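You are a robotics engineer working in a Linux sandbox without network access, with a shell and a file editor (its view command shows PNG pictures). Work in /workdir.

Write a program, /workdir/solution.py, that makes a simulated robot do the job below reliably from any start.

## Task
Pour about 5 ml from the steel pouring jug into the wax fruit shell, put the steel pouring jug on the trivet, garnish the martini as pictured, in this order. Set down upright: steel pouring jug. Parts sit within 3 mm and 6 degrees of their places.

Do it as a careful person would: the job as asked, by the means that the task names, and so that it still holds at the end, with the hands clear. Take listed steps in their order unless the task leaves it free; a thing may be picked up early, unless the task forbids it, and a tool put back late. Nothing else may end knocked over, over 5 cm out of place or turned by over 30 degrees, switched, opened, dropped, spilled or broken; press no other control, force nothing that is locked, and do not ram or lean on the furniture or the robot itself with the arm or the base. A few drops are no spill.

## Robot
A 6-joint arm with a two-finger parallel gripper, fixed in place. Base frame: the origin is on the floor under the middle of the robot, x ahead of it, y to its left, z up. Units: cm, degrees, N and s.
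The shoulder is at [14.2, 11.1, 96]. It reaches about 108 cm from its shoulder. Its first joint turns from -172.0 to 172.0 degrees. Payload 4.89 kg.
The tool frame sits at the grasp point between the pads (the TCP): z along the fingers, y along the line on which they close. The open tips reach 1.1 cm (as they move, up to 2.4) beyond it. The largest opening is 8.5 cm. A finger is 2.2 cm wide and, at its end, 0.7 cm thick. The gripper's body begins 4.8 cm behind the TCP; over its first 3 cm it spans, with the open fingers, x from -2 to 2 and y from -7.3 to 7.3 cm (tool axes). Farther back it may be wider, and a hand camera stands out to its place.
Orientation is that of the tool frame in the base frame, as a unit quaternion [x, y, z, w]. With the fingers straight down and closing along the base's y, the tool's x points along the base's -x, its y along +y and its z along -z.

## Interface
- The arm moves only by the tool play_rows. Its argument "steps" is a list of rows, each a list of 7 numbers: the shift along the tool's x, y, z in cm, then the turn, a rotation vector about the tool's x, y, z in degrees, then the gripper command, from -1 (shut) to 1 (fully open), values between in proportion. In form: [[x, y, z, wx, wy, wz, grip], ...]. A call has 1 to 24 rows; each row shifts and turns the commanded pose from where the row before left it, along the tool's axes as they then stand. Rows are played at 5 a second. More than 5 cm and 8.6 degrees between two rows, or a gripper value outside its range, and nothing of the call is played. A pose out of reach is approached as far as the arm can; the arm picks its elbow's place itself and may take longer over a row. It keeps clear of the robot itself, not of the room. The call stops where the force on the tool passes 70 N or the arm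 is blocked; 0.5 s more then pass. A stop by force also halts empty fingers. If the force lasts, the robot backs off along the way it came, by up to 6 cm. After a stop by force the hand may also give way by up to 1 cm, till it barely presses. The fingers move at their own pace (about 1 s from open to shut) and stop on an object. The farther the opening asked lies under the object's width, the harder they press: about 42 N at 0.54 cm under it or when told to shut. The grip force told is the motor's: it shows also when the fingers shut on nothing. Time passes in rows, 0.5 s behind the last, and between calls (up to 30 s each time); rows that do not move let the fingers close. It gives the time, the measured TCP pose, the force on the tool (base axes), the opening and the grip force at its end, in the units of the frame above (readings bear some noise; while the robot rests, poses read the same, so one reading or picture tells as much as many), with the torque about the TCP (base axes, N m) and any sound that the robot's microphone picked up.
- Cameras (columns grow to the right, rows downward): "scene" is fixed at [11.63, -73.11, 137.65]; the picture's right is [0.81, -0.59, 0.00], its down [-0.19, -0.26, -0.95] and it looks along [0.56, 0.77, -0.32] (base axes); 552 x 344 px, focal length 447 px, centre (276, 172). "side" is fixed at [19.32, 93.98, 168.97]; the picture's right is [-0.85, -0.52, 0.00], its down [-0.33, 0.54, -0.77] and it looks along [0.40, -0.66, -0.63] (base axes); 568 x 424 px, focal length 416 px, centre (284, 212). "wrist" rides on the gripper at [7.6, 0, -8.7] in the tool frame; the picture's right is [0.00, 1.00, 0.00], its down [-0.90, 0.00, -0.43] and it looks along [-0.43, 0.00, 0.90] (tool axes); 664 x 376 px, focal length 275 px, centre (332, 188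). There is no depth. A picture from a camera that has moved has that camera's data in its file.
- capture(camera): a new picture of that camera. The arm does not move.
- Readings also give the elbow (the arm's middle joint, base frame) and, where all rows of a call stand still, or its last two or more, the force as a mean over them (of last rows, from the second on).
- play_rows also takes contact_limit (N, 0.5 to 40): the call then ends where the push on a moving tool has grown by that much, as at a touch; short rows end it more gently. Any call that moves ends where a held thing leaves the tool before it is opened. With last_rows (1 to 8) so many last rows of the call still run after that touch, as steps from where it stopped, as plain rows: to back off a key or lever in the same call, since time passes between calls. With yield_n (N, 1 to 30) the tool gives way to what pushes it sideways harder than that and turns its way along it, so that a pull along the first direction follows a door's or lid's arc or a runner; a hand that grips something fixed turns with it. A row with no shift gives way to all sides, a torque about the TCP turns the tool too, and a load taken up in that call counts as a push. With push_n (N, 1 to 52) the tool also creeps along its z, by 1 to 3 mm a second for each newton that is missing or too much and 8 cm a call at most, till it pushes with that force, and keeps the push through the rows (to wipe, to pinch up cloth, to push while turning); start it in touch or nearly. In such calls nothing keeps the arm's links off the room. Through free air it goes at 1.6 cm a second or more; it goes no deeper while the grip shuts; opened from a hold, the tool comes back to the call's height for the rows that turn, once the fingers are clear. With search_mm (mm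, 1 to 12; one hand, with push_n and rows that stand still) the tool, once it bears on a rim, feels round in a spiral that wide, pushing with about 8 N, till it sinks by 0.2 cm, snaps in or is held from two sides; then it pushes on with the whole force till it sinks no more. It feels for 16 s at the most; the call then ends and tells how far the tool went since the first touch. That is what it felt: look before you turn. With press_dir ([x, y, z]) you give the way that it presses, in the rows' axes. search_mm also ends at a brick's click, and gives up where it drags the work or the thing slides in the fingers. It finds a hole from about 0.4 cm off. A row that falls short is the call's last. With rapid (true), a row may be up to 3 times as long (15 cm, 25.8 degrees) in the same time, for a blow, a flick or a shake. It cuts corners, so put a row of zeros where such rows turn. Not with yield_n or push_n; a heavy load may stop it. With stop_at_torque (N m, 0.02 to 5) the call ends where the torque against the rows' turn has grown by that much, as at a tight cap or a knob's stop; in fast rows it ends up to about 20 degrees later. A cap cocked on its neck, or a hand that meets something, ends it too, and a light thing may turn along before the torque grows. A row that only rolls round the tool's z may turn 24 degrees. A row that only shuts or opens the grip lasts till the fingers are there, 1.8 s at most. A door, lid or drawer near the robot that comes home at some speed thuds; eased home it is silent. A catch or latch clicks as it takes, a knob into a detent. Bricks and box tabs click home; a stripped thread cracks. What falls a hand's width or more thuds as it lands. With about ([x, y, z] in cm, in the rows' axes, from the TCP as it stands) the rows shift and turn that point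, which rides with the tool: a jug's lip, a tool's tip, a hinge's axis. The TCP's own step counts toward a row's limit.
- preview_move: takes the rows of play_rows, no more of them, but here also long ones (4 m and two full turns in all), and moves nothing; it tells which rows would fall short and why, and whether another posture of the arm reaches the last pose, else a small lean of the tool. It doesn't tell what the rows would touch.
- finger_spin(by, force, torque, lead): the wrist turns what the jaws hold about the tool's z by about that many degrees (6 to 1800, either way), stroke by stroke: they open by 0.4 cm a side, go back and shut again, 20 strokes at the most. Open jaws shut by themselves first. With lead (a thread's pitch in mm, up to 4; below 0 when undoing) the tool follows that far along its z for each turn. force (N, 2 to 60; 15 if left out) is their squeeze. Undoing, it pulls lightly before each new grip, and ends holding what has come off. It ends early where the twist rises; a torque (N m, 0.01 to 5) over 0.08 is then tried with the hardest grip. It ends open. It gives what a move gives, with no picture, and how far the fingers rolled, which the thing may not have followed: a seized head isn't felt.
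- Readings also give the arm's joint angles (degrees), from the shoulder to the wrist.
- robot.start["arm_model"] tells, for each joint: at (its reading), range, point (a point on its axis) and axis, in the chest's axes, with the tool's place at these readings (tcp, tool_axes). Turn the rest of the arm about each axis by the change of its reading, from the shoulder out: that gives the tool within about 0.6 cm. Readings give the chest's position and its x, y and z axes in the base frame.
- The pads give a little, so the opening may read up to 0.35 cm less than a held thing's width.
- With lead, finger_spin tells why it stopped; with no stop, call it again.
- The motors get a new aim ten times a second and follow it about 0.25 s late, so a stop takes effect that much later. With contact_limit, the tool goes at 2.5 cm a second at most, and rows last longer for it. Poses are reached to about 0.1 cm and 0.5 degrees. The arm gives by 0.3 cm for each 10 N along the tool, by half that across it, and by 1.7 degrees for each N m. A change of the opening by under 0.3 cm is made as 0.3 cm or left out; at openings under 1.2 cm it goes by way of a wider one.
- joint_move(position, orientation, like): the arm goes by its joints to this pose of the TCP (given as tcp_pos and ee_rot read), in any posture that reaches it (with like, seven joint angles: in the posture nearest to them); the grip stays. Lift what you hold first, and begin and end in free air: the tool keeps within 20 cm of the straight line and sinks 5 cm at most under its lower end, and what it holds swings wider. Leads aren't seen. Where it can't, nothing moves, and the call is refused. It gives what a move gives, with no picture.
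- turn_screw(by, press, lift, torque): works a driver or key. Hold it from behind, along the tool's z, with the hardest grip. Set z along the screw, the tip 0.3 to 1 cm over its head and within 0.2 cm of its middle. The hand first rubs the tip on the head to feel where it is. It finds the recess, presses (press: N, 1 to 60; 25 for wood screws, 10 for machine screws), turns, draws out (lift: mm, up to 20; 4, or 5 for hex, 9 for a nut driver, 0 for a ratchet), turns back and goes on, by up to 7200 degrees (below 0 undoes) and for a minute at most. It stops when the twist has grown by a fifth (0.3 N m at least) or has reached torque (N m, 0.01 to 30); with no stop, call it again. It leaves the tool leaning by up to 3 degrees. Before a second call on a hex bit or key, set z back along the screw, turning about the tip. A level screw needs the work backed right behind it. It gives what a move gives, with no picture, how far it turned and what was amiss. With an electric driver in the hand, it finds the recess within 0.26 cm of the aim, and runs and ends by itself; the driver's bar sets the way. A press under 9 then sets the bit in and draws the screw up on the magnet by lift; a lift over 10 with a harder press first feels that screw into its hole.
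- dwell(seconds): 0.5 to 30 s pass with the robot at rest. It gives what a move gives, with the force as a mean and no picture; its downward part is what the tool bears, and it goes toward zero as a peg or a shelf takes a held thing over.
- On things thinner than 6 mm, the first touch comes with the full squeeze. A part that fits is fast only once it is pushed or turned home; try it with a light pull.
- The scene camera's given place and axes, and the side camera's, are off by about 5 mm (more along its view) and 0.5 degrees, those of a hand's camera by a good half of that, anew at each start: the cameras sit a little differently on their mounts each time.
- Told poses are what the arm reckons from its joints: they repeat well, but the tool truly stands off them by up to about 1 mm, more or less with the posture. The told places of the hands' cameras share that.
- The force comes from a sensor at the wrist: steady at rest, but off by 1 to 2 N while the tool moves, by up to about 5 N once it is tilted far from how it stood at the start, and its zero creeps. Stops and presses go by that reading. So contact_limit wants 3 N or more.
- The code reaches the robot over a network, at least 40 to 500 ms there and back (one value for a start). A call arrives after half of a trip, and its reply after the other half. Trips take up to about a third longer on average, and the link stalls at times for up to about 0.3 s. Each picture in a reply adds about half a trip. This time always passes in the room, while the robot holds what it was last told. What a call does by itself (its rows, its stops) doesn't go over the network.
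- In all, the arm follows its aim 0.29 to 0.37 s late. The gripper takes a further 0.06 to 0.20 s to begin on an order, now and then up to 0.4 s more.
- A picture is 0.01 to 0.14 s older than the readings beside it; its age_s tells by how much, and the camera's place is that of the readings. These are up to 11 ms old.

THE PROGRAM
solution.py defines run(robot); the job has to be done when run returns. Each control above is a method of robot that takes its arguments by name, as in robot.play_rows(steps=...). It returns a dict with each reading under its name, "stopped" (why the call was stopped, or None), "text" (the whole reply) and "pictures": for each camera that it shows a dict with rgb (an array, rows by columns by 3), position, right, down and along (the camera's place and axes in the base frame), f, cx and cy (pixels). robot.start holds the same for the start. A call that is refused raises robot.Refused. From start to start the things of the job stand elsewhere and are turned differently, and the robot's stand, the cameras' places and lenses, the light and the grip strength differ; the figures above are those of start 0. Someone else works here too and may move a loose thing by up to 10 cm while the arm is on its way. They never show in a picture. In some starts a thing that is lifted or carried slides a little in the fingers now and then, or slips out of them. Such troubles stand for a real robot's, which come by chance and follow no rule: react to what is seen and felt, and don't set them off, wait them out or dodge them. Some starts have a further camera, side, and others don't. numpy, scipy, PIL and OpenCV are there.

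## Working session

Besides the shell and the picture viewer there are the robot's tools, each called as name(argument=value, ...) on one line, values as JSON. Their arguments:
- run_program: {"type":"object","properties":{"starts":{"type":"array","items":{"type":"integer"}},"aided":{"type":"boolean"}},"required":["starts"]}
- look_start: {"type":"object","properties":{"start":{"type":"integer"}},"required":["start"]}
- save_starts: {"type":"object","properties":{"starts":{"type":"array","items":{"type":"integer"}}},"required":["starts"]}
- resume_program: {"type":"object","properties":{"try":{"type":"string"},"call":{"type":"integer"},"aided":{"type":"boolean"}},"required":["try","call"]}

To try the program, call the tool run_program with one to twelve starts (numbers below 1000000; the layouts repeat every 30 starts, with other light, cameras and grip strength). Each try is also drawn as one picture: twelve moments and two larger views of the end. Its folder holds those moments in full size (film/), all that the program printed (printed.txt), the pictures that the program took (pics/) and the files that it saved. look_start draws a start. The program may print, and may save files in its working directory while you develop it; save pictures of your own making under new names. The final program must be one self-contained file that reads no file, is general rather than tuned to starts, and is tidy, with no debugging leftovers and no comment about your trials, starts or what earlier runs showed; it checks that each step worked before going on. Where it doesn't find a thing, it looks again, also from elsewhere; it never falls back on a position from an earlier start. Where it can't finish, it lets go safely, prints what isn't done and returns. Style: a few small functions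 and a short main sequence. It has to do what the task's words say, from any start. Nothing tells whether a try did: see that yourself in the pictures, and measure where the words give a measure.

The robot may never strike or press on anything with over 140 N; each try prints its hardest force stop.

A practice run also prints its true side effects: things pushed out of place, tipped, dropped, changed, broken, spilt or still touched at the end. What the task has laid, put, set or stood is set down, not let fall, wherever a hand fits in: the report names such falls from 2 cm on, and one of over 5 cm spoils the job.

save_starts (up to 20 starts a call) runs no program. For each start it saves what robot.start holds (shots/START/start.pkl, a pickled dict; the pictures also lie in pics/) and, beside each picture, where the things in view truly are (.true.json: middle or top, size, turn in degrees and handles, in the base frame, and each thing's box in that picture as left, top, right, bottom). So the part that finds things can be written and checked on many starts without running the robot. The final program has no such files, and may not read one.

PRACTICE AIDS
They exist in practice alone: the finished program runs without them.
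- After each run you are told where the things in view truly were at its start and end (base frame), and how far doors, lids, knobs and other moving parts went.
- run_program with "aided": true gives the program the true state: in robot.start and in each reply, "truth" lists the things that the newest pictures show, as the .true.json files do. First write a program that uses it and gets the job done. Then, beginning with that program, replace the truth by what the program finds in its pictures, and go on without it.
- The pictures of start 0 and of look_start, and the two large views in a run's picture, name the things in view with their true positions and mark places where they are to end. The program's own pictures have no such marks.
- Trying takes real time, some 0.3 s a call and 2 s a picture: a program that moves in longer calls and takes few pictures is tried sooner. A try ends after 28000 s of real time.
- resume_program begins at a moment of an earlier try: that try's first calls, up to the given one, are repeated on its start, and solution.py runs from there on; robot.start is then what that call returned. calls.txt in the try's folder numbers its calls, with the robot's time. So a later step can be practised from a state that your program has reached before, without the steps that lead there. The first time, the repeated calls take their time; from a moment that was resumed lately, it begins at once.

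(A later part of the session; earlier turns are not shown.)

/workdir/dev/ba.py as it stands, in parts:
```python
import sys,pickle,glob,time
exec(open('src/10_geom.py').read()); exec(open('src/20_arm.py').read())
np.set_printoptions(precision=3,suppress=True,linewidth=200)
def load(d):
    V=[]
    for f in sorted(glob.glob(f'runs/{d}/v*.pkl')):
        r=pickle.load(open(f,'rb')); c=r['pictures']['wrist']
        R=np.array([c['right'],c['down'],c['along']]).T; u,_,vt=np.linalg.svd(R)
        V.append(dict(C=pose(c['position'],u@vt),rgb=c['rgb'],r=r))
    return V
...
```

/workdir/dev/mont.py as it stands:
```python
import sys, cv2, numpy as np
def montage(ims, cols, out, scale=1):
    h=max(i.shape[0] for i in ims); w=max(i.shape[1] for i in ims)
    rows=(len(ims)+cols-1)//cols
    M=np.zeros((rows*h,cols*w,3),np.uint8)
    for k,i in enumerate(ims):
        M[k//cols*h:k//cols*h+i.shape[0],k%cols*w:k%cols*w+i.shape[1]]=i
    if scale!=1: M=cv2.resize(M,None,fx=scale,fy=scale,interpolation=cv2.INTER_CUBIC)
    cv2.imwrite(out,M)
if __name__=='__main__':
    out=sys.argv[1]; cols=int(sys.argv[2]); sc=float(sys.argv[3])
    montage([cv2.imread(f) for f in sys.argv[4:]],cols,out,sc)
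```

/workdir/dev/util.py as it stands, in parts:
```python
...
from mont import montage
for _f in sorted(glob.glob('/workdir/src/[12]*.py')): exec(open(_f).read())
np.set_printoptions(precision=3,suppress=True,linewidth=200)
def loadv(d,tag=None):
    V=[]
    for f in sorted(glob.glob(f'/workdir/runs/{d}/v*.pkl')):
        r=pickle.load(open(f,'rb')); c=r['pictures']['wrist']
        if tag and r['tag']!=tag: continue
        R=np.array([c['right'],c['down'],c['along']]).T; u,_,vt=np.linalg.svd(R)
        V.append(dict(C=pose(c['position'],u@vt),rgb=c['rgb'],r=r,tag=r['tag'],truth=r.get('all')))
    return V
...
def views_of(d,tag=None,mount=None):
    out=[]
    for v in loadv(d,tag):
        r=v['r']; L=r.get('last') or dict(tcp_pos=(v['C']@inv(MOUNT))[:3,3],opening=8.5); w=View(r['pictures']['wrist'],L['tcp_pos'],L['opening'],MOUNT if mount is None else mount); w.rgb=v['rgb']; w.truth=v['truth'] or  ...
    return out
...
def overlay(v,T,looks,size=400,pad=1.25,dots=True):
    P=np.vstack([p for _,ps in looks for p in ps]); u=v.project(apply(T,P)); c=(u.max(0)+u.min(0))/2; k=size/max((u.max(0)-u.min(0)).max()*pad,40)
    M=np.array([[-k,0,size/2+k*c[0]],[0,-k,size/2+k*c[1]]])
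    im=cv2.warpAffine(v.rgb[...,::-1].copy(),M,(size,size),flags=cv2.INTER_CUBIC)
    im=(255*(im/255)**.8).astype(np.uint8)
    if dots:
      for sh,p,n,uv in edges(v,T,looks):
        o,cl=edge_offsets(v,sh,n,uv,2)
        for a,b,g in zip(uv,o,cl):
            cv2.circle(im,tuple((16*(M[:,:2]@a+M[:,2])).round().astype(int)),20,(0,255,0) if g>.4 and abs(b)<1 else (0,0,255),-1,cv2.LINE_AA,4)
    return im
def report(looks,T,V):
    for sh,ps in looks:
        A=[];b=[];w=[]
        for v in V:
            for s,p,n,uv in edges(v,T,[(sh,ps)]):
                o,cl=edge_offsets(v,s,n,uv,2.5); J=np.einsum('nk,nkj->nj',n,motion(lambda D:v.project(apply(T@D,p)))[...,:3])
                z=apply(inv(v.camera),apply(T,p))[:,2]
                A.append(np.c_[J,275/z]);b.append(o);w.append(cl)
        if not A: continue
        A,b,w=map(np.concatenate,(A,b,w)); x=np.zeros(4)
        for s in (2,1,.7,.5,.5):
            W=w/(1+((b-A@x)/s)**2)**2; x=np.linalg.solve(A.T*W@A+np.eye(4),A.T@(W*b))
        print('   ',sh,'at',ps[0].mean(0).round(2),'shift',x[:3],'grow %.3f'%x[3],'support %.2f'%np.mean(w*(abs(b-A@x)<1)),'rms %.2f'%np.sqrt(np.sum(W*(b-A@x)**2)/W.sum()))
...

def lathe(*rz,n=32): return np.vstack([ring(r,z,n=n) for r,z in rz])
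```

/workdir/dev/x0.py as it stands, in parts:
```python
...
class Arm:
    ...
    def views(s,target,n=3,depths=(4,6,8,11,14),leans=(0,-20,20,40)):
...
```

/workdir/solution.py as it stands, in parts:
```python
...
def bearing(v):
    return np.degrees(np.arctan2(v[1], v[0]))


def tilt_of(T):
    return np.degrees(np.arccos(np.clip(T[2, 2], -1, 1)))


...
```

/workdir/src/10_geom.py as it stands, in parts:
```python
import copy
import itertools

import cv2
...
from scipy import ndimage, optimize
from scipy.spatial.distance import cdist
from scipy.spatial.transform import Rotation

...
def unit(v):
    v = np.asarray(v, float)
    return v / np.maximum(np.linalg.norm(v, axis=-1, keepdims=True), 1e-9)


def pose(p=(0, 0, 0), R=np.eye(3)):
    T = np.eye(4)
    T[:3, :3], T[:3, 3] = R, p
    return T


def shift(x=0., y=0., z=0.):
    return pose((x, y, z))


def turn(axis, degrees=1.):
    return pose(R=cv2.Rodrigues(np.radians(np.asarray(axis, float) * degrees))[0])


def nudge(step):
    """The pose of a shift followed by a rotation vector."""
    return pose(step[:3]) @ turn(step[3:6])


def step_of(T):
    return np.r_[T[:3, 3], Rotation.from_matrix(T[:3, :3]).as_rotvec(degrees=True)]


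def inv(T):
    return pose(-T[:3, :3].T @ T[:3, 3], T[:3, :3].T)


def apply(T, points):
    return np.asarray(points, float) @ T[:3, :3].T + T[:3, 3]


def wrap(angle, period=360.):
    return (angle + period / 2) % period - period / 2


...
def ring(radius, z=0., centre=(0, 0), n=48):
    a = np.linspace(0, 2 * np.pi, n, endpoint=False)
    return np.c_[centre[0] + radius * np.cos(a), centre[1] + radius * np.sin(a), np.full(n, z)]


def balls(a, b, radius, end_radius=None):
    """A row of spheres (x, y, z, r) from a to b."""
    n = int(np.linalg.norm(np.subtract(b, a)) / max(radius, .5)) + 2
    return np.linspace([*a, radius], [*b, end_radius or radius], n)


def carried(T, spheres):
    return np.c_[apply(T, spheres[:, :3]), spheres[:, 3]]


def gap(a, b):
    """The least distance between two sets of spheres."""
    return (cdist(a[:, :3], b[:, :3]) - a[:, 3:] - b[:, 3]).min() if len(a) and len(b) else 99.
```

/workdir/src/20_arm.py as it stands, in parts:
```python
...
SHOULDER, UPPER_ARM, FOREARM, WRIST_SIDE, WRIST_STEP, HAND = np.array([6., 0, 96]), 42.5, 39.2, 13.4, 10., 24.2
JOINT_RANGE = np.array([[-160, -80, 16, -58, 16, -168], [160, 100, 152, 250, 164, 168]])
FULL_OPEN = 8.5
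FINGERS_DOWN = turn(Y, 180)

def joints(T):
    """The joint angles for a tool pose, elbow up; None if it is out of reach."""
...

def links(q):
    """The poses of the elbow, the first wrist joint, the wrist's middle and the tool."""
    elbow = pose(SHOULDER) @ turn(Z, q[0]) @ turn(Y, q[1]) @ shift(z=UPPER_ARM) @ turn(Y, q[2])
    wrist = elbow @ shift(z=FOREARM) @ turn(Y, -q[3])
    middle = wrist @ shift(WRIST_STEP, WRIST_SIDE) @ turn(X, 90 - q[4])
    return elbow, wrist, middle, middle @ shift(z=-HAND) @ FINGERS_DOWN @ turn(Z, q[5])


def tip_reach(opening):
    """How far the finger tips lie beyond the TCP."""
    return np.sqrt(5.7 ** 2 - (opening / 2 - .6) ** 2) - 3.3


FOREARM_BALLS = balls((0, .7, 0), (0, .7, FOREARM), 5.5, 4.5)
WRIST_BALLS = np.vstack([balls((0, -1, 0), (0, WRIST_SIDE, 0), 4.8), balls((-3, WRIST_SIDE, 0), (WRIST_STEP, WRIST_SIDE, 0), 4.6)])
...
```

View /workdir/dev/m.png

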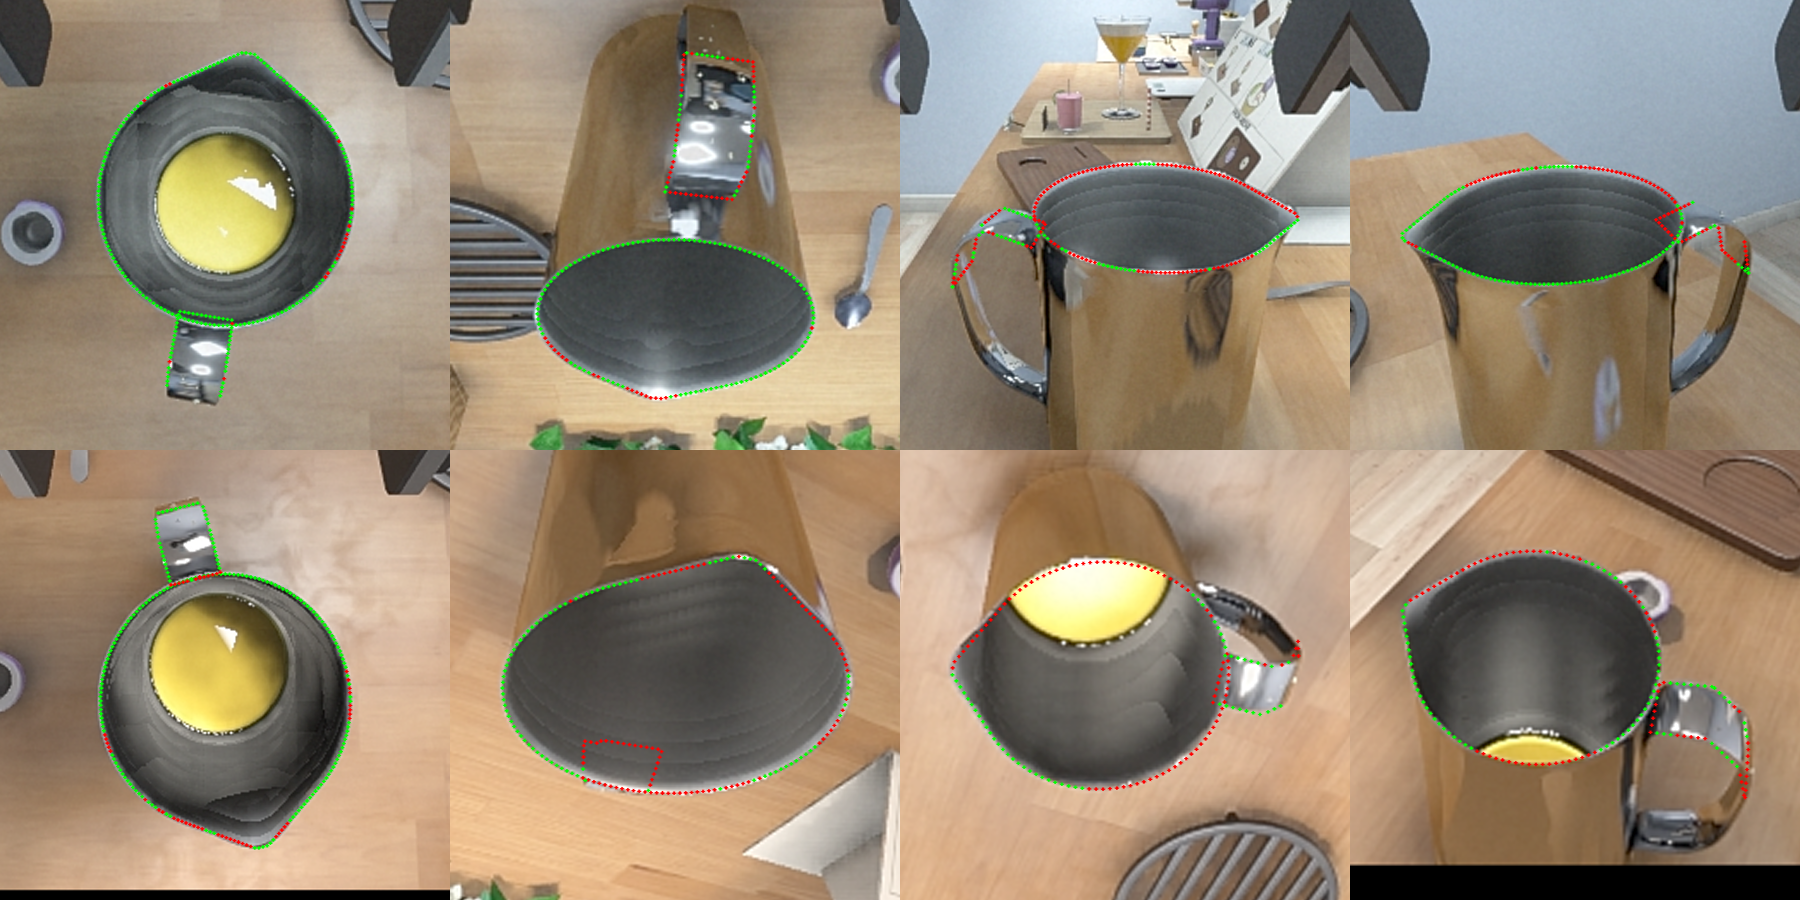

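```bash
cd /workdir && python - <<'E'
s=open('src/10_geom.py').read()
s=s.replace("import copy\nimport itertools","import copy\nimport functools\nimport itertools").replace("from scipy.spatial.distance import cdist\n","")
s=s[:s.index("def gap(a, b)")].rstrip()+"\n"
s=s.replace('''def balls(a, b''','''def lathe(*profile, n=32):
    """Rings of the given (radius, z)."""
    return np.vstack([ring(radius, z, n=n) for radius, z in profile])


def block(xs, ys, zs):
    return np.array(list(itertools.product(xs, ys, zs)), float)


def balls(a, b''')
s+='''

def line(A, B, pace=1., extra_turn=0., eased=False):
    """Poses from A to B, one for each row; the turn about the vertical may go the other way round."""
    q = Rotation.from_matrix((B @ inv(A))[:3, :3]).as_quat()
    spin = wrap(2 * np.degrees(np.arctan2(q[2], q[3])))
    spin -= np.sign(spin) * extra_turn
    rest = step_of(inv(turn(Z, spin) @ A) @ B)[3:]
    rows = max(np.linalg.norm((B - A)[:3, 3]) / 4.5, np.hypot(spin, np.linalg.norm(rest)) / 7.6) / pace
    shares = np.linspace(0, 1, int(rows * (1.6 if eased else 1)) + 2)[1:]
    return [pose(A[:3, 3] + s * (B - A)[:3, 3], (turn(Z, spin * s) @ A @ turn(rest, s))[:3, :3])
            for s in (np.sin(shares * np.pi / 2) ** 2 if eased else shares)]


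def apart(A, B):
    """The distance and the angle between two poses."""
    return np.linalg.norm(step_of(inv(A) @ B).reshape(2, 3), axis=1)
'''
open('src/10_geom.py','w').write(s)

s=open('src/20_arm.py').read()
s=s[:s.index("FOREARM_BALLS =")]+'''FOREARM_BALLS = balls((0, .7, 0), (0, .7, FOREARM), 6.5, 5.5)
WRIST_BALLS = np.vstack([balls((0, -1, 0), (0, WRIST_SIDE, 0), 5.5), balls((-3, WRIST_SIDE, 0), (WRIST_STEP, WRIST_SIDE, 0), 5.3)])
BODY_BALLS = np.vstack([balls((0, 0, -12), (0, 0, -27), 4.4), balls((0, -2, -6.8), (0, 2, -6.8), 2.4),
                        balls((-4.4, 0, -9.9), (-4.4, 0, -11), 2.2), balls((4, 0, -12), (7, 0, -10.5), 1.2),
                        balls((8.2, -.6, -10.1), (8.2, .6, -10.1), 2.3)])


@functools.cache
def hand_balls(opening):
    tip, y = tip_reach(opening), opening / 2
    finger = np.vstack([balls((x, y + .38, tip - .38), (x, y + .55, tip - 3.6), .4, .58) for x in (-.7, .7)] +
                       [balls((x, y + 1.3, tip - 4.6), (x, y * .55 + 3.4, tip - 6.2), 1.3) for x in (-.8, .8)] +
                       [balls((0, y * .55 + 3.6, tip - 6.4), (0, y * .2 + 4.8, -8.6), 1.9)] +
                       [balls((x, y + .8, tip - 4.8), (x, 1.3, -7.5), 1.) for x in (-1, 1)])
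    return np.vstack([BODY_BALLS, finger, finger * [1, -1, 1, 1]])


def slab(half_x, half_y, bottom, top, centre=(0, 0)):
    return [*centre, half_x, half_y, .01, .01, bottom, top]


def cone(bottom_radius, top_radius, bottom, top, centre=(0, 0)):
    return [*centre, 0, 0, bottom_radius, top_radius, bottom, top]


def skin(solids):
    """Points on slabs and cones, as spheres of no size."""
    rings = [(ring(r0 + s * (r1 - r0), z0 + s * (z1 - z0), n=16 if r1 > 1 else 5), a, b, x, y)
             for x, y, a, b, r0, r1, z0, z1 in solids for s in np.linspace(0, 1, int((z1 - z0) / 2.5) + 2)]
    points = np.vstack([p + np.sign(p) * [a, b, 0] + [x, y, 0] for p, a, b, x, y in rings])
    return np.c_[points, np.zeros(len(points))]


class Space:
    """The table and the solids on it, given as (pose, solids) pairs."""

    def __init__(self, placed):
        frames = np.array([inv(T @ shift(*solid[:2])) for T, solids in placed for solid in solids]).reshape(-1, 4, 4)
        self.turns, self.shifts = frames[:, :3, :3], frames[:, :3, 3:]
        self.sizes = np.reshape([solid[2:] for _, solids in placed for solid in solids], (-1, 6)).T[:, :, None]

    def gap(self, spheres):
        x, y, z = (self.turns @ spheres[:, :3].T + self.shifts).transpose(1, 0, 2)
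        a, b, r0, r1, z0, z1 = self.sizes
        level, flare = z.clip(z0, z1), (r1 - r0) / (z1 - z0)
        side = (np.hypot((abs(x) - a).clip(0), (abs(y) - b).clip(0)) - r0 - flare * (level - z0)) / np.hypot(1, flare)
        distance = np.hypot(side.clip(0), z - level).min(0, initial=99)
        return (np.minimum(distance, spheres[:, 2] - TABLE) - spheres[:, 3]).min()

    def room(self, T, opening, load=np.zeros((0, 4))):
        """How clear the arm and its load are at a tool pose."""
        q = joints(T)
        if q is None:
            return -9.
        elbow, wrist = links(q)[:2]
        hand = np.vstack([hand_balls(round(opening, 1)), load])
        return self.gap(np.vstack([carried(elbow, FOREARM_BALLS), carried(wrist, WRIST_BALLS), carried(T, hand)]))
'''
s=s.replace("FULL_OPEN = 8.5\n","FULL_OPEN, TABLE = 8.5, 90.\n")
a=s.index("def links(q)"); b=s.index("def tip_reach")
s=s[:a]+'''def links(q):
    """The poses of the elbow and of the first wrist joint."""
    elbow = pose(SHOULDER) @ turn(Z, q[0]) @ turn(Y, q[1]) @ shift(z=UPPER_ARM) @ turn(Y, q[2])
    return elbow, elbow @ shift(z=FOREARM) @ turn(Y, -q[3])


'''+s[b:]
s=s.replace("links(q)[:2]","links(q)")
open('src/20_arm.py','w').write(s)
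E
cat > src/25_vision.py <<'E'


# ---------------------------------------------------------------- pictures and outline fitting

MOUNT = pose((7.62, 0, -8.64), np.array([[0, 1, 0], [-.9028, 0, -.4301], [-.4301, 0, .9028]]).T)
SHADES = dict(dark=(-.33, -.33, -.33), light=(.33, .33, .33), pale=(-.6, .1, .9), pink=(.7, -1.2, .5), green=(-.9, 1.3, -.4),
              yellow=(.5, .5, -1), red=(.9, -.9, 0), brown=(.1, -.9, .3), steel=(-1., -.2, .7), violet=(.3, -1.5, 1.2))


def sample(image, uv):
    """Interpolated picture values at pixel places of any shape."""
    flat = uv.reshape(-1, 2).astype(np.float32)
    padded = np.vstack([flat, np.zeros((512 - len(flat) % 512, 2), np.float32)]).reshape(-1, 512, 2)
    values = cv2.remap(image, padded, None, cv2.INTER_LINEAR, borderMode=cv2.BORDER_REPLICATE)
    return values.reshape(-1, *image.shape[2:])[:len(flat)].reshape(uv.shape[:-1] + image.shape[2:])


def told_tool(picture):
    """The tool pose that goes with a wrist picture."""
    axes = np.array([picture["right"], picture["down"], picture["along"]]).T
    return pose(picture["position"], Rotation.from_matrix(axes).as_matrix()) @ inv(MOUNT)


def finger_pieces(opening):
    """Convex pieces that cover the fingers in a wrist picture."""
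    tip, y = tip_reach(opening), opening / 2
    pad = block((-1.12, 1.12), (y, y + .75), (tip - 3.8, tip))
    back = np.vstack([block((-.8, .8), (y + .7, y + 1.3), (tip - 4, tip - .6)), block((-1, 1), (y, y + 2.4), (tip - 5, tip - 3.8))])
    link = np.vstack([block((-2, 2), (y + .2, y + 2.9), (tip - 5.5, tip - 3.7)), block((-2, 2), (y * .4, y * .5 + 5.2), (-7.4, -6))])
    body = block((-2, 2), (-4, 4), (-7.4, -4.8))
    return [piece * [1, side, 1] for piece in (pad, back, link) for side in (1, -1)] + [body]


class View:
    """A wrist picture, the pose of the tool that took it and the mask of what the hand leaves free."""

    def __init__(self, picture, tool, opening, mount):
        self.tool, self.f, self.centre = tool, picture["f"], np.array([picture["cx"], picture["cy"]]) - .5
        self.log, self.shades = np.log(picture["rgb"].astype(np.float32) + 12), {}
        self.remount(mount)
        self.free = np.pad(np.ones(np.subtract(self.log.shape[:2], 6), np.float32), 3)
        self.free = self.behind(tool, finger_pieces(opening)).free

    def remount(self, mount):
        self.mount, self.camera = mount, self.tool @ mount

    def behind(self, T, pieces):
        """The same view without what some convex pieces hide."""
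        view, cover = copy.copy(self), np.zeros_like(self.free)
        for piece in pieces:
            cv2.fillConvexPoly(cover, cv2.convexHull(self.project(apply(T, piece)).round().astype(np.int32)), 1)
        view.free = self.free * (1 - cv2.dilate(cover, np.ones((5, 5))))
        return view

    def project(self, points, camera=None):
        q = apply(inv(self.camera if camera is None else camera), points)
        return q[..., :2] / np.maximum(q[..., 2:], .5) * self.f + self.centre

    def shade(self, name, blur=.7):
        key = name.strip("±"), blur
        if key not in self.shades:
            self.shades[key] = cv2.GaussianBlur(self.log @ np.float32(SHADES[key[0]]), None, blur)
        return self.shades[key]


def outline(view, T, pieces, spacing):
    """Points (in the thing's frame), outward picture normals and pixels along the outline of a union of convex pieces."""
    hulls, points, normals, owners = [], [], [], []
    for k, piece in enumerate(pieces):
        uv = view.project(apply(T, piece)).astype(np.float32)
        order = cv2.convexHull(uv, returnPoints=False)[:, 0]
        order = np.r_[order, order[0]]
        sides = np.diff(uv[order], axis=0)
        run = np.r_[0, np.cumsum(np.linalg.norm(sides, axis=1))]
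        at = np.linspace(0, run[-1], int(np.clip(run[-1] / spacing, 8, 300)), endpoint=False) + 1e-3
        side_normals = unit(sides[:, ::-1] * [1, -1])
        hulls.append((side_normals, np.sum(side_normals * uv[order[:-1]], 1)))
        points.append(np.array([np.interp(at, run, c) for c in piece[order].T]).T)
        normals.append(side_normals[np.searchsorted(run, at).clip(1, len(sides)) - 1])
        owners.append(np.full(len(at), k))
    points, normals, owners = map(np.concatenate, (points, normals, owners))
    uv = view.project(apply(T, points))
    shown = sample(view.free, uv) > .9
    for k, (side_normals, offsets) in enumerate(hulls):
        shown &= (owners == k) | ((uv @ side_normals.T - offsets).max(1) > .3)
    return points[shown], normals[shown], uv[shown]


def edges(view, T, looks, spacing=2.5):
    """For each look (shade, pieces) of a thing that shows: its number, its shade and its outline."""
    found = [(k, shade, *outline(view, T, pieces, spacing)) for k, (shade, pieces) in enumerate(looks)]
    return [edge for edge in found if len(edge[2]) > 2]


def edge_offsets(view, shade, normals, uv, reach):
    """How far along each normal the nearest strong edge lies, and how clear it is (0 to 1)."""
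    steps = np.arange(-reach - 1, reach + 1.01, .5)
    places = uv[:, None] + steps[:, None] * normals[:, None]
    profile = ndimage.uniform_filter1d(sample(view.shade(shade), places), 3, axis=0, mode="nearest")
    drop = (profile[:, :-4] - profile[:, 4:]) * (sample(view.free, places[:, 2:-2]) > .9)
    drop, steps = abs(drop) if "±" in shade else drop, steps[2:-2]
    best = (drop * np.exp(-.5 * (steps / reach) ** 2))[:, 1:-1].argmax(1) + 1
    left, peak, right = (drop[np.arange(len(uv)), best + k] for k in (-1, 0, 1))
    fine = .25 * (right - left) / np.maximum(2 * peak - left - right, 1e-6)
    return steps[best] + fine.clip(-.5, .5), np.clip(peak / .12 - .15, 0, 1) * (abs(fine) < .5)


def motion(project):
    """Pixel motion per unit of each of the six pose steps."""
    return (np.stack([project(D) for D in SMALL_STEPS], -1) - project(np.eye(4))[..., None]) * 1e2


SMALL_STEPS = [nudge(step) for step in np.eye(6) * 1e-2]


def refine(looks, T, views, slack, reaches=(5, 4, 3, 2, 2), mount_slack=None):
    """Fit a thing's pose to the edges in the views; slack is how far it may move along and about its own axes.

    With mount_slack the views' camera may move on the hand, too. Gives the pose and the share of the outline on edges."""
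    start, mount, swell = T, views[0].mount, np.eye(len(looks))
    prior = 1 / np.maximum(np.r_[slack, mount_slack or [0] * 6, [.15] * len(looks)], 1e-4) ** 2
    for reach in reaches:
        rows, found = [], []
        for view in views:
            for k, shade, points, normals, uv in edges(view, T, looks):
                by_thing = motion(lambda D: view.project(apply(T @ D, points)))
                by_mount = motion(lambda D: view.project(apply(T, points), view.tool @ D @ view.mount)) if mount_slack else 0 * by_thing
                rows.append(np.c_[np.einsum("nk,nkj->nj", normals, np.dstack([by_thing, by_mount])), swell[[k] * len(uv)]])
                found.append(edge_offsets(view, shade, normals, uv, reach))
        if not rows:
            return start, 0.
        rows, (offsets, clear) = np.vstack(rows), np.hstack(found)
        so_far = np.r_[step_of(inv(start) @ T), step_of(views[0].mount @ inv(mount)), [0] * len(looks)]
        step = np.zeros(len(prior))
        for scale in reach * np.array([.7, .5, .4, .35, .35]):
            weights = clear / (1 + ((offsets - rows @ step) / scale) ** 2) ** 2
            step = np.linalg.solve(rows.T * weights @ rows + np.diag(prior), rows.T @ (weights * offsets) - prior * so_far)
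        T = T @ nudge(step[:6])
        for view in views if mount_slack else ():
            view.remount(nudge(step[6:12]) @ view.mount)
    return T, np.mean(clear * (abs(offsets - rows @ step) < 1.2))


def scan(looks, poses, views, offsets, blur, keep):
    """Score each pose at each world offset by the edges along its outline. Gives the best few poses."""
    results = []
    for T in poses:
        total, count = np.zeros(len(offsets)), 20
        for view in views:
            for _, shade, points, normals, _ in edges(view, T, looks, 3 * blur):
                uv = view.project(apply(T, points) + offsets[:, None])
                drop = sample(view.shade(shade, blur), uv - blur * normals) - sample(view.shade(shade, blur), uv + blur * normals)
                drop = abs(drop) if "±" in shade else drop
                total, count = total + (np.tanh(drop / .15) * sample(view.free, uv)).sum(1), count + len(points)
        results.append((total.max() / count, pose(offsets[total.argmax()]) @ T))
    return [T for _, T in sorted(results, key=lambda result: -result[0])[:keep]]


def lattice(reach, step, axes=(X, Y)):
    """Offsets within a reach along some axes."""
    steps = np.array(list(itertools.product(np.arange(-(reach // step), reach // step + 1) * step, repeat=len(axes))))
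    return steps[np.linalg.norm(steps, axis=1) <= reach] @ np.array(axes)


def mount_by_pads(view):
    """The camera's place on the hand, from where it sees the open pads."""
    face = np.array([[x * side, 4.29, z] for x, z in ((1.12, -2.7), (1.12, .7), (.79, 1.11)) for side in (1, -1)])
    pad = np.vstack([face, face + [0, .11, 0]])
    looks, bare = [("dark", [pad, pad * [1, -1, 1]])], copy.copy(view)
    bare.free = np.float32(np.indices(view.free.shape)[0] < view.project(apply(view.tool, [1.1, 4.3, -2.1]))[1])
    guess = scan(looks, [view.tool], [bare], lattice(1.1, .15, (X, Y, Z)), 2, 1)[0]
    return inv(refine(looks, guess, [bare], [.3, .3, .3, 0, 0, 0])[0]) @ view.tool @ view.mount
E
python - <<'E'
s=open('/workdir/dev/util.py').read()
s=s.replace("for _f in sorted(glob.glob('/workdir/src/[12]*.py'))","from scipy.spatial.distance import cdist\nfor _f in sorted(glob.glob('/workdir/src/[1-8]*.py'))")
s=s.replace("w=View(r['pictures']['wrist'],L['tcp_pos'],L['opening']","w=View(r['pictures']['wrist'],pose(L['tcp_pos'],told_tool(r['pictures']['wrist'])[:3,:3]),L['opening']")
s=s.replace("for sh,p,n,uv in edges(","for _,sh,p,n,uv in edges(").replace("for s,p,n,uv in edges(","for _,s,p,n,uv in edges(")
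s=s.replace("def lathe(*rz,n=32): return np.vstack([ring(r,z,n=n) for r,z in rz])","")
open('/workdir/dev/util.py','w').write(s)
E
cat > dev/t1.py <<'E'
exec(open('dev/util.py').read())
D=[]
for s in range(30):
    r=pickle.load(open(f'shots/{s}/start.pkl','rb')); p=r['pictures']['wrist']; T=told_tool(p); v=View(p,T,8.5,MOUNT); t0=time.time()
    D.append(np.r_[step_of(mount_by_pads(v)@inv(MOUNT))[:3],np.array(r['tcp_pos'])-T[:3,3],time.time()-t0])
D=np.array(D); print(D.mean(0),D.std(0),abs(D).max(0)); print(D[[19,24]])
E
python dev/t1.py
```

```text
[-0.014  0.044  0.012  0.007 -0.002 -0.002  0.028] [0.233 0.199 0.292 0.058 0.052 0.014 0.001] [0.463 0.52  0.646 0.108 0.093 0.044 0.031]
[[-0.02   0.208 -0.276 -0.046  0.006 -0.015  0.028]
 [-0.132 -0.149  0.174 -0.062 -0.011 -0.003  0.027]]
```

```bash
cd /workdir && cat > src/30_things.py <<'E'


# ---------------------------------------------------------------- the things, each in a frame at the middle of its foot

class Thing:
    """Looks are (shade, convex pieces) pairs; grips are (cost, tool pose, width); slack is how freely it rests."""

    def __init__(self, name, looks, solids, middle, grips=(), slack=(.3, .3, .1, .5, .5, 5)):
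        self.name, self.looks, self.solids, self.middle = name, looks, solids, np.array(middle, float)
        self.grips, self.slack, self.pose = list(grips), list(slack), None

    def centre(self):
        return apply(self.pose, self.middle)


def grips(point, width, azimuths, leans, depth=0., ideal=0.):
    """Ways to hold a thing with the finger tips a depth beyond a point; a positive lean raises the camera."""
    return [(abs(lean - ideal) / 40, pose(point) @ turn(Z, azimuth) @ FINGERS_DOWN @ turn(Y, lean) @ shift(z=depth - tip_reach(width)), width)
            for azimuth in azimuths for lean in leans]


def petals(count, foot, reach, top):
    t = ring(1, n=14)
    along = (1 + t[:, 0]) / 2
    petal = np.c_[.1 + (reach - .1) * along, .54 * t[:, 1], foot + (top - foot) * along]
    return [apply(turn(Z, 360 / count * k), petal) for k in range(count)]


def swirl_lobes():
    profile = (1.53, 0), (1.7, .3), (1.66, .85), (1.18, 1.38), (.3, 2), (0, 2), (0, 0)
    lobe = np.array([apply(turn(Z, angle - 13 * z), [radius * share, 0, z])
                     for radius, z in profile for angle, share in ((-22.5, .83), (-8, .96), (0, 1), (8, .96), (22.5, .83))])
    return [apply(turn(Z, 45 * k), lobe) for k in range(8)]


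def rounded_plate(half_x, half_y, radius, z):
    corner = ring(radius, z, n=24)
    return corner + np.sign(corner[:, :2].round(6)) @ [[half_x - radius, 0, 0], [0, half_y - radius, 0]]


ALL_ROUND = range(0, 360, 15)
LIP = np.array([6.05, 0, 15.5])
BOARD_TOP, MARTINI_TOP, TRIVET_TOP = 1.8, 15.9, 1.8

jug = Thing("steel pouring jug",
            [("steel", [np.vstack([ring(5.2, 15.5), LIP + [0, .25, 0], LIP - [0, .25, 0]])]),
             ("±steel", [np.array([[x, y, z] for x, z in ((-5.6, 13.8), (-7.4, 14.25), (-8.9, 13)) for y in (-1.2, 1.2)])])],
            [cone(5.2, 5.2, 0, 15.5), cone(.5, 1.5, 12.5, 15.5, (4.6, 0)), slab(2.3, 1.2, 3.2, 14.3, (-7.4, 0))], (0, 0, 15.5),
            grips((-9.3, 0, 11.3), 2.4, [180], (68, 74, 80), 1.6, 76), (.3, .3, .1, .1, .1, 5))
shell = Thing("wax fruit shell", [("pale", [lathe((1.4, 0), (1.88, .7), (2.1, 1.5), (2.1, 2.05))]), ("dark", [ring(1.41, 2.08)])],
              [cone(1.7, 2.2, 0, 2.1)], (0, 0, 2), grips((0, 0, 1.5), 4.2, ALL_ROUND, (0, -15, 15), .7), (.3, .3, .1, .1, .1, 0))
trivet = Thing("trivet", [("steel", [ring(9, TRIVET_TOP - .3)])], [cone(9, 9, 0, TRIVET_TOP)], (0, 0, TRIVET_TOP), slack=(.5, .5, .1, 0, 0, 0))
board = Thing("serving board",
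              [("±brown", [rounded_plate(12, 7, 1.5, BOARD_TOP)]), ("dark", [ring(3.88, BOARD_TOP - .03, (-6, 1))]),
               ("dark", [ring(1.92, BOARD_TOP - .03, (6, 3))]), ("dark", [ring(.24, BOARD_TOP - .03, (.9, -4.1), 16)]),
               ("dark", [block((4.97, 10.23), (-4.41, -3.99), [BOARD_TOP - .03])])],
              [slab(12, 7, 0, BOARD_TOP)], (0, 0, BOARD_TOP), slack=(.3, .3, .1, 0, 0, 2))
martini = Thing("martini candle",
                [("light", [ring(4.5, MARTINI_TOP)]), ("dark", [block((-2.88, -2.12), (-2.47, .47), [MARTINI_TOP - .04])]),
                 ("dark", [ring(.38, MARTINI_TOP - .04, (-1.2, 2.8), 16)]), ("±dark", [ring(1.6, MARTINI_TOP - .04, (2.4, 0))]),
                 ("yellow", [lathe((.5, 9), (1.9, 11), (2.9, 12.5), (3.55, 13.7))])],
                [cone(3.7, 3.7, 0, .4), cone(.4, .4, 0, 9), cone(.7, 3.7, 8.7, 13.5), cone(3.7, 4.85, 13.5, 16.4), cone(.1, .1, 16, 17.1)],
                (0, 0, 14), grips((0, 0, 5.4), .76, ALL_ROUND, (-62, -68, -75, 70, 80, 90, -90), 1.5, -68))
shot = Thing("shot glass candle", [("pink", [lathe((1.79, .82), (2.08, 5.7))]), ("green", [lathe((.11, 5.7), (.11, 8.4), n=8)])],
             [cone(1.85, 2.15, 0, 5.75), cone(.1, .1, 5.7, 8.4)], (0, 0, 4),
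             grips((0, 0, 4.6), 4.2, ALL_ROUND, (0, -20, 20, -45, 45, -60, 60), 1.1), (.3, .3, .1, .3, .3, 0))
swirl = Thing("wax cream swirl", [("pale", swirl_lobes()), ("dark", [ring(.17, 1.92, n=12)])], [cone(1.6, 1.6, 0, .9), cone(1.6, .3, .9, 2)],
              (0, 0, 1), grips((0, 0, .6), 3.2, range(-8, 352, 45), (0, -15, 15), .35))
blossom = Thing("wax jasmine blossom",
                [("pale", petals(6, 2.7, 1.86, 3.45) + petals(5, 2.85, 1.27, 4.03)), ("green", [lathe((.1, 0), (.16, .12), (.16, 2.55), n=12)]),
                 ("yellow", [lathe((.37, 3.15), (.18, 3.6), n=12)])],
                [cone(.17, .17, 0, 2.6), cone(.4, 1.8, 2.6, 3.4), cone(1.8, 1.3, 3.4, 4)], (0, 0, 3),
                grips((0, 0, 3.4), 3.3, range(0, 360, 30), (-45, -30, -15, 0, 15, 30, 45), .8, -30), (.3, .3, .1, 3, 3, 8))
sign = Thing("name sign", [("steel", [block((-2.5, 2.5), (-.15, .15), (0, 4))])], [slab(2.5, .15, 0, 4)], (0, 0, 2.5),
             grips((0, 0, 2.8), .3, (0, 180), (0, -15, 15, -30, 30), .7), (.3, .3, .1, 2, .3, 5))
lime = Thing("wax lime slice", [("green", [apply(shift(z=1.7) @ turn(X, 90), lathe((1.68, -.2), (1.68, .2), (1.45, -.36), (1.45, .36)))])],
             [slab(1.7, .3, 0, 3.4)], (0, 0, 2), grips((0, 0, 2.3), .6, (0, 180), (0, -15, 15, -30, 30), .6), (.3, .3, .1, 2, 0, 5))
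straw = Thing("striped wax straw", [("violet", [lathe((.29, 0), (.29, 8), n=12)]), ("red", [lathe((.29, 7.3), (.29, 8), n=12)])],
              [cone(.3, .3, 0, 8)], (0, 0, 5), grips((0, 0, 6.2), .6, ALL_ROUND, (0, -20, 20, -40, 40), 1.4), (.3, .3, .1, 2, 2, 0))
garnish_board = Thing("garnish board", [], [slab(12, 12, 0, 1.4)], (0, 0, 1.4))
surroundings = Thing("surroundings", [], [slab(25, 4, 0, 24, (0, 0))], (0, 0, 0))
THINGS = [jug, shell, trivet, board, martini, shot, swirl, blossom, sign, lime, straw, garnish_board, surroundings]


def space(*without, extra=()):
    return Space([(thing.pose, thing.solids) for thing in THINGS if thing.pose is not None and thing not in without] + list(extra))
E
cat > src/40_hand.py <<'E'


# ---------------------------------------------------------------- moving and looking

class Trouble(Exception):
    """A step did not work."""


class Arm:
    """The robot, with what it holds (held) and that thing's pose in the tool frame (hold)."""

    def __init__(self, robot):
        self.robot, self.asked, self.mount, self.held, self.hold = robot, FULL_OPEN, MOUNT, None, None
        self.note(robot.start)
        self.aim = self.tool
        self.picture_offset = pose((self.tool - told_tool(robot.start["pictures"]["wrist"]))[:3, 3])

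    def note(self, reading):
        self.reading, self.opening = reading, float(np.clip(reading["opening"], 0, FULL_OPEN))
        self.tool = pose(reading["tcp_pos"], Rotation.from_quat(reading["ee_rot"]).as_matrix())

    def play(self, path, **options):
        """Follow a list of poses. Tells whether the arm came through without a stop."""
        for part in (path[i:i + 24] for i in range(0, len(path), 24)):
            rows = [[*map(float, step_of(inv(a) @ b)), self.asked / FULL_OPEN * 2 - 1] for a, b in zip([self.aim] + part, part)]
            self.note(self.robot.play_rows(steps=rows, **options))
            lag = step_of(inv(part[-1]) @ self.tool)
            self.aim = self.tool if self.reading["stopped"] else part[-1] @ nudge(lag / 4 / max(1, np.linalg.norm(lag[:3])))
            if self.reading["stopped"]:
                return False
        return True

    def move(self, T, pace=1., **options):
        return self.play(line(self.aim, T, pace, eased=True), **options)

    def grip(self, opening):
        self.asked = float(np.clip(opening, 0, FULL_OPEN))
        self.play([self.aim])

    def look(self):
        picture = self.robot.capture(camera="wrist")["pictures"]["wrist"]
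        return View(picture, self.picture_offset @ told_tool(picture), self.opening, self.mount)

    def load(self):
        return carried(self.hold, skin(self.held.solids)) if self.held else np.zeros((0, 4))

    def travel(self, T, pace=1.):
        """Go to a pose by a way that is clear."""
        legs = route(self.aim, T, self.opening, self.load(), space(self.held), pace)
        if legs is None:
            raise Trouble("no clear way for the arm")
        if not all(self.play(part) for part in (legs if self.held else [sum(legs, [])])):
            raise Trouble(f"the arm was stopped: {self.reading['stopped']}")


def detours(A, B):
    """Lists of poses to pass between A and B, the plain ones first."""
    def away(T, back, height):
        T = T @ shift(z=-back)
        return shift(z=max(0, height - T[2, 3])) @ T
    yield []
    for height, back in itertools.product((0, 101, 106, 112, 118, 125), (0, 5, 11)):
        yield [away(A, back, height), away(B, back, height)]
    dice = np.random.default_rng(0)
    for _ in range(150):
        middle = pose(dice.uniform((36, -15, 112), (60, 55, 130))) @ turn(Z, dice.uniform(-140, 140)) @ FINGERS_DOWN
        a, b = (away(T, dice.uniform(0, 12), dice.uniform(95, 122)) for T in (A, B))
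        yield [a, pose(middle[:3, 3], (a if dice.random() < .5 else b)[:3, :3]), b]


def route(A, B, opening, load, obstacles, pace):
    """Legs (lists of poses) of a clear way from A to B, or None."""
    ends = [obstacles.room(T, opening, load) - .15 for T in (A, B)]

    def clear(T):
        need = min(1.2, *(end + np.linalg.norm((T - P)[:3, 3]) / 12 for end, P in zip(ends, (A, B))))
        return obstacles.room(T, opening, load) > max(need, -5)

    @functools.cache
    def leg(ends_as_bytes):
        a, b = np.frombuffer(ends_as_bytes).reshape(2, 4, 4)
        for extra_turn in (0, 360) if apart(a, b)[1] > 60 else (0,):
            if all(map(clear, line(a, b, .6, extra_turn)[::-1])):
                return line(a, b, pace, extra_turn, eased=len(load) > 0) if apart(a, b).max() > .01 else []

    for between in detours(A, B):
        if all(map(clear, between)):
            legs = list(itertools.takewhile(lambda found: found is not None,
                                            (leg(np.array(pair).tobytes()) for pair in itertools.pairwise([A, *between, B]))))
            if len(legs) == len(between) + 1:
                return legs


def viewpoints(arm, centre, distance, bearings=((-26, -10), (26, -10), (0, 8))):
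    """Clear tool poses of one orientation that show a point at the given places in the picture (degrees right and down)."""
    obstacles, load, rays = space(arm.held), arm.load(), unit(np.c_[np.tan(np.radians(bearings)), np.ones(len(bearings))])
    options = []
    for azimuth, lean, sway, farther in itertools.product(range(0, 360, 30), (0, -20, 20), (0, -20, 20), (0, 3, 7, 12, 20)):
        facing = pose(centre) @ turn(Z, azimuth) @ FINGERS_DOWN @ turn(Y, lean) @ turn(X, sway)
        options.append((apart(arm.aim, facing)[1] / 90 + (abs(lean) + abs(sway)) / 50 + farther / 3, facing, distance + farther))
    for _, facing, reach in sorted(options, key=lambda option: option[0]):
        poses = [facing @ pose(-apply(MOUNT, ray * reach)) for ray in rays]
        if all(obstacles.room(T, arm.opening, load) > 1.2 for T in poses):
            return poses
    raise Trouble("no place to look from")


def views_from(arm, poses):
    views = []
    for T in poses:
        arm.travel(T)
        views.append(arm.look())
    return views
E
python - <<'E'
exec(open('/workdir/dev/util.py').read())
# leaflet / static things relative to the trivet from summary
for s in (0,5,14,28):
    t={e['name']:e for f in glob.glob(f'/workdir/shots/{s}/pics/*.true.json') for e in (lambda j:j if isinstance(j,list) else j.get('things',j))(json.load(open(f)))}
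    print(s,{k:v.get('centre',v.get('top')) for k,v in t.items()})
E
```

```text
0 {'steel pouring jug': [66.4, -9.8, 97.8], 'wax fruit shell': [63.3, 5.3, 91.1], 'trivet': [86.5, -29.5, 91.8], 'serving board': [63.7, 20.5, 90.9], 'martini candle': [70.6, 62.6, 99.9], 'shot glass candle': [68.3, 43.2, 95.6], 'wax cream swirl': [60.7, 47.3, 92.4], 'name sign': [57.0, 47.1, 92.4], 'wax jasmine blossom': [51.4, 60.9, 91.0], 'wax lime slice': [59.2, 62.5, 92.4], 'striped wax straw': [73.9, 44.3, 94.2]}
5 {'steel pouring jug': [51.6, 1.4, 97.8], 'wax fruit shell': [49.6, 14.8, 91.1], 'trivet': [71.5, -19.5, 91.8], 'serving board': [52.9, 35.0, 90.9], 'martini candle': [62.2, 75.2, 99.9], 'shot glass candle': [47.9, 52.5, 95.6], 'wax cream swirl': [48.5, 65.9, 92.4], 'name sign': [42.5, 57.5, 92.4], 'wax jasmine blossom': [38.7, 68.9, 92.0], 'wax lime slice': [44.0, 73.0, 92.4], 'striped wax straw': [59.5, 55.5, 94.2]}
14 {'steel pouring jug': [62.1, -17.2, 97.8], 'wax fruit shell': [61.9, -2.6, 91.1], 'trivet': [81.5, -34.5, 91.8], 'serving board': [60.2, 19.1, 90.9], 'martini candle': [71.7, 60.1, 99.9], 'shot glass candle': [64.6, 41.1, 95.6], 'wax cream swirl': [59.5, 47.8, 92.4], 'name sign': [52.8, 42.4, 92.4], 'wax jasmine blossom': [62.3, 62.9, 91.0], 'wax lime slice': [54.2, 57.9, 92.4], 'striped wax straw': [69.8, 40.6, 94.2]}
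28 {'steel pouring jug': [62.8, -11.7, 97.8], 'wax fruit shell': [61.7, 2.6, 91.1], 'trivet': [81.5, -34.5, 91.8], 'serving board': [58.0, 22.5, 90.9], 'martini candle': [63.6, 52.2, 99.9], 'shot glass candle': [63.2, 40.5, 95.6], 'wax cream swirl': [48.5, 38.3, 92.4], 'name sign': [51.6, 42.4, 92.4], 'wax jasmine blossom': [47.1, 61.8, 91.0], 'wax lime slice': [52.0, 58.0, 92.4], 'striped wax straw': [68.7, 41.6, 94.2]}
```

```bash
cd /workdir && python - <<'E'
s=open('src/40_hand.py').read()
s=s.replace("bearings=((-26, -10), (26, -10), (0, 8))","bearings=((-26, -7), (0, -21), (26, -7))")
open('src/40_hand.py','w').write(s)
s=open('src/30_things.py').read()
s=s.replace('''surroundings = Thing("surroundings", [], [slab(25, 4, 0, 24, (0, 0))], (0, 0, 0))''','''leaflet = Thing("leaflet", [], [slab(6, 24, -3, 27, (6, 0))], (0, 0, 13))
surroundings = Thing("surroundings", [], [slab(40, 20, 0, 14, (0, -35)), slab(10, 20, 0, 24, (24, -15)), slab(10, 99, 0, 80, (38, 50)),
                                          slab(50, 20, 0, 30, (0, 150))], (0, 0, 0))''').replace("garnish_board, surroundings]","garnish_board, leaflet, surroundings]")
open('src/30_things.py','w').write(s)
E
cat > dev/spy.py <<'E'

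import pickle,time,json
np.set_printoptions(precision=2,suppress=True,linewidth=200)
class Spy:
    def __init__(s,robot):
        s.r=robot; s.start=robot.start; s.Refused=robot.Refused; s.truth={}; s.last=robot.start; s.note(robot.start); s.n=0; s.tag=''; s.calls=0; s.t0=time.time()
    def note(s,rep):
        for t in rep.get('truth',[]): s.truth[t['name']]=t
    def capture(s,camera):
        rep=s.r.capture(camera=camera); s.note(rep); s.n+=1; s.calls+=1
        arm=getattr(s,'arm',None)
        extra=dict(mount=arm.mount,offset=arm.picture_offset,held=arm.held and arm.held.name,hold=arm.hold,poses={t.name:t.pose for t in THINGS}) if arm else {}
        pickle.dump(dict(rep,tag=s.tag,last={k:v for k,v in s.last.items() if k not in('pictures','truth')},all=s.truth,**extra),open(f'v{s.n:03d}.pkl','wb'))
        return rep
    def __getattr__(s,name):
        def call(**kw):
            s.last=getattr(s.r,name)(**kw); s.note(s.last); s.calls+=1
            return s.last
        return call
def from_truth(spy):
    T=spy.truth
    for th in THINGS:
        t=T.get(th.name)
        if t and 'centre' in t and 'size' in t:
            th.pose=pose(t['centre'])@turn(Z,t['yaw'])@turn(Y,t['tilt'])@shift(z=-t['size'][2]/2)
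            if th is jug: th.pose=th.pose@shift(2.15)
            if th is lime: th.pose=th.pose@turn(Z,90)
    c=T['trivet'].get('top') or T['trivet']['centre']
    trivet.pose=surroundings.pose=shift(c[0],c[1],90); leaflet.pose=shift(c[0]-8.5,c[1]+61,90)@turn(Y,24)
    if sign.pose is not None: garnish_board.pose=sign.pose@shift(-6.5,8.5,-.4)
E
cat > dev/e2.py <<'E'
def run(robot):
    spy=Spy(robot); arm=Arm(spy); spy.arm=arm
    if len(spy.truth)<11: spy.capture('scene')
    from_truth(spy)
    arm.mount=mount_by_pads(arm.look())
    def F(): r=arm.reading; return f"t={r['time_s']} F={r['force']} M={r['torque']} o={r['opening']} g={r['gripper_force']}"
    for th,d in ((shell,16),(jug,20)):
        spy.tag=th.name; V=views_from(arm,viewpoints(arm,th.centre(),d)); T,s=refine(th.looks,th.pose,V,th.slack); print(th.name,step_of(inv(th.pose)@T),s,F()); th.pose=T
    obs=space()
    opts=[(c,G,w) for c,G,w in jug.grips if min(obs.room(jug.pose@G@shift(z=-b),4.4) for b in (0,5))>.05]
    print([obs.room(jug.pose@G,4.4) for c,G,w in jug.grips])
    if not opts: return
    c,G,w=min(opts,key=lambda o:o[0])
    spy.tag='grasp'; arm.grip(4.4); arm.travel(jug.pose@G@shift(z=-5)); arm.look(); arm.move(jug.pose@G,.5); arm.look(); arm.note(spy.dwell(seconds=1)); print(F())
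    arm.grip(0); print(F()); arm.look(); arm.held,arm.hold=jug,inv(arm.tool)@jug.pose
    arm.move(shift(z=4)@arm.aim,.3); arm.note(spy.dwell(seconds=1)); print(F()); spy.tag='lifted'; arm.look(); print(spy.truth[jug.name])
    def at(yaw,th):
        z=max(93.1,90.9+15.5*np.cos(np.radians(th))-.85*np.sin(np.radians(th)))
        return pose([*shell.pose[:2,3],z])@turn(Z,yaw)@shift(-.3)@turn(Y,th)@pose(-LIP)@inv(arm.hold)
    obs=space(jug); load=arm.load(); y0=bearing(jug.pose[:3,0])
    R={y:min(obs.room(at(y,th),2.4,load) for th in (20,45,65,75,88)) for y in range(0,360,15)}; print(y0,{k:round(float(v),1) for k,v in R.items()})
    yaw=min((y for y in R if R[y]>.2),key=lambda y:abs(wrap(y-y0)))
    arm.travel(at(yaw,20),.5); arm.play([at(yaw,th) for th in np.arange(22,66,2.)]); spy.tag='pour'
    def yellow(v):
        uv=v.project(apply(shell.pose,lattice(1.3,.1)+[0,0,1.6])); return float(np.mean(sample(v.shade('yellow'),uv)>.5))
    arm.note(spy.dwell(seconds=1)); print(F()); arm.look(); print(spy.truth[jug.name],spy.truth[shell.name])
    for th in np.r_[66:72:2,72:89:.5]:
        arm.play([at(yaw,th)]*3); y=yellow(arm.look()); print(th,'%.2f'%tilt_of(arm.tool@arm.hold),'%.2f'%y,F())
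        if y>.15: break
    for k in range(5):
        arm.note(spy.dwell(seconds=.5)); y=yellow(arm.look()); print('%.2f'%y,F())
    arm.play([at(yaw,t) for t in np.arange(th,60,-3)]); arm.look(); arm.note(spy.dwell(seconds=2)); print(F()); print(spy.truth[jug.name],spy.truth[shell.name])
    arm.play([at(yaw,t) for t in np.arange(60,-1,-4)]); arm.look(); print(F())
    opts=[trivet.pose@shift(z=1.8)@turn(Z,y)@inv(arm.hold) for y in range(0,360,15)]
    T=min((T for T in opts if min(obs.room(T,4.4),obs.room(shift(z=3)@T,4.4,load),obs.room(T@shift(z=-5),4.4))>1),key=lambda T:apart(T,arm.aim)[1])
    arm.travel(shift(z=3)@T,.6); arm.move(shift(z=-.5)@T,.2,contact_limit=5); print(arm.reading['stopped'],arm.tool[2,3]-T[2,3],F())
    arm.grip(4.4); arm.held=None; jug.pose=arm.tool@arm.hold; arm.move(arm.aim@shift(z=-5))
    spy.tag='full'; views_from(arm,viewpoints(arm,shell.centre(),15)); print(spy.truth[shell.name],F(),time.time()-spy.t0)
E
cat src/[1-8]*.py dev/spy.py dev/e2.py > solution.py; python -c "exec(open('solution.py').read())"
```

```text
(no output)
```

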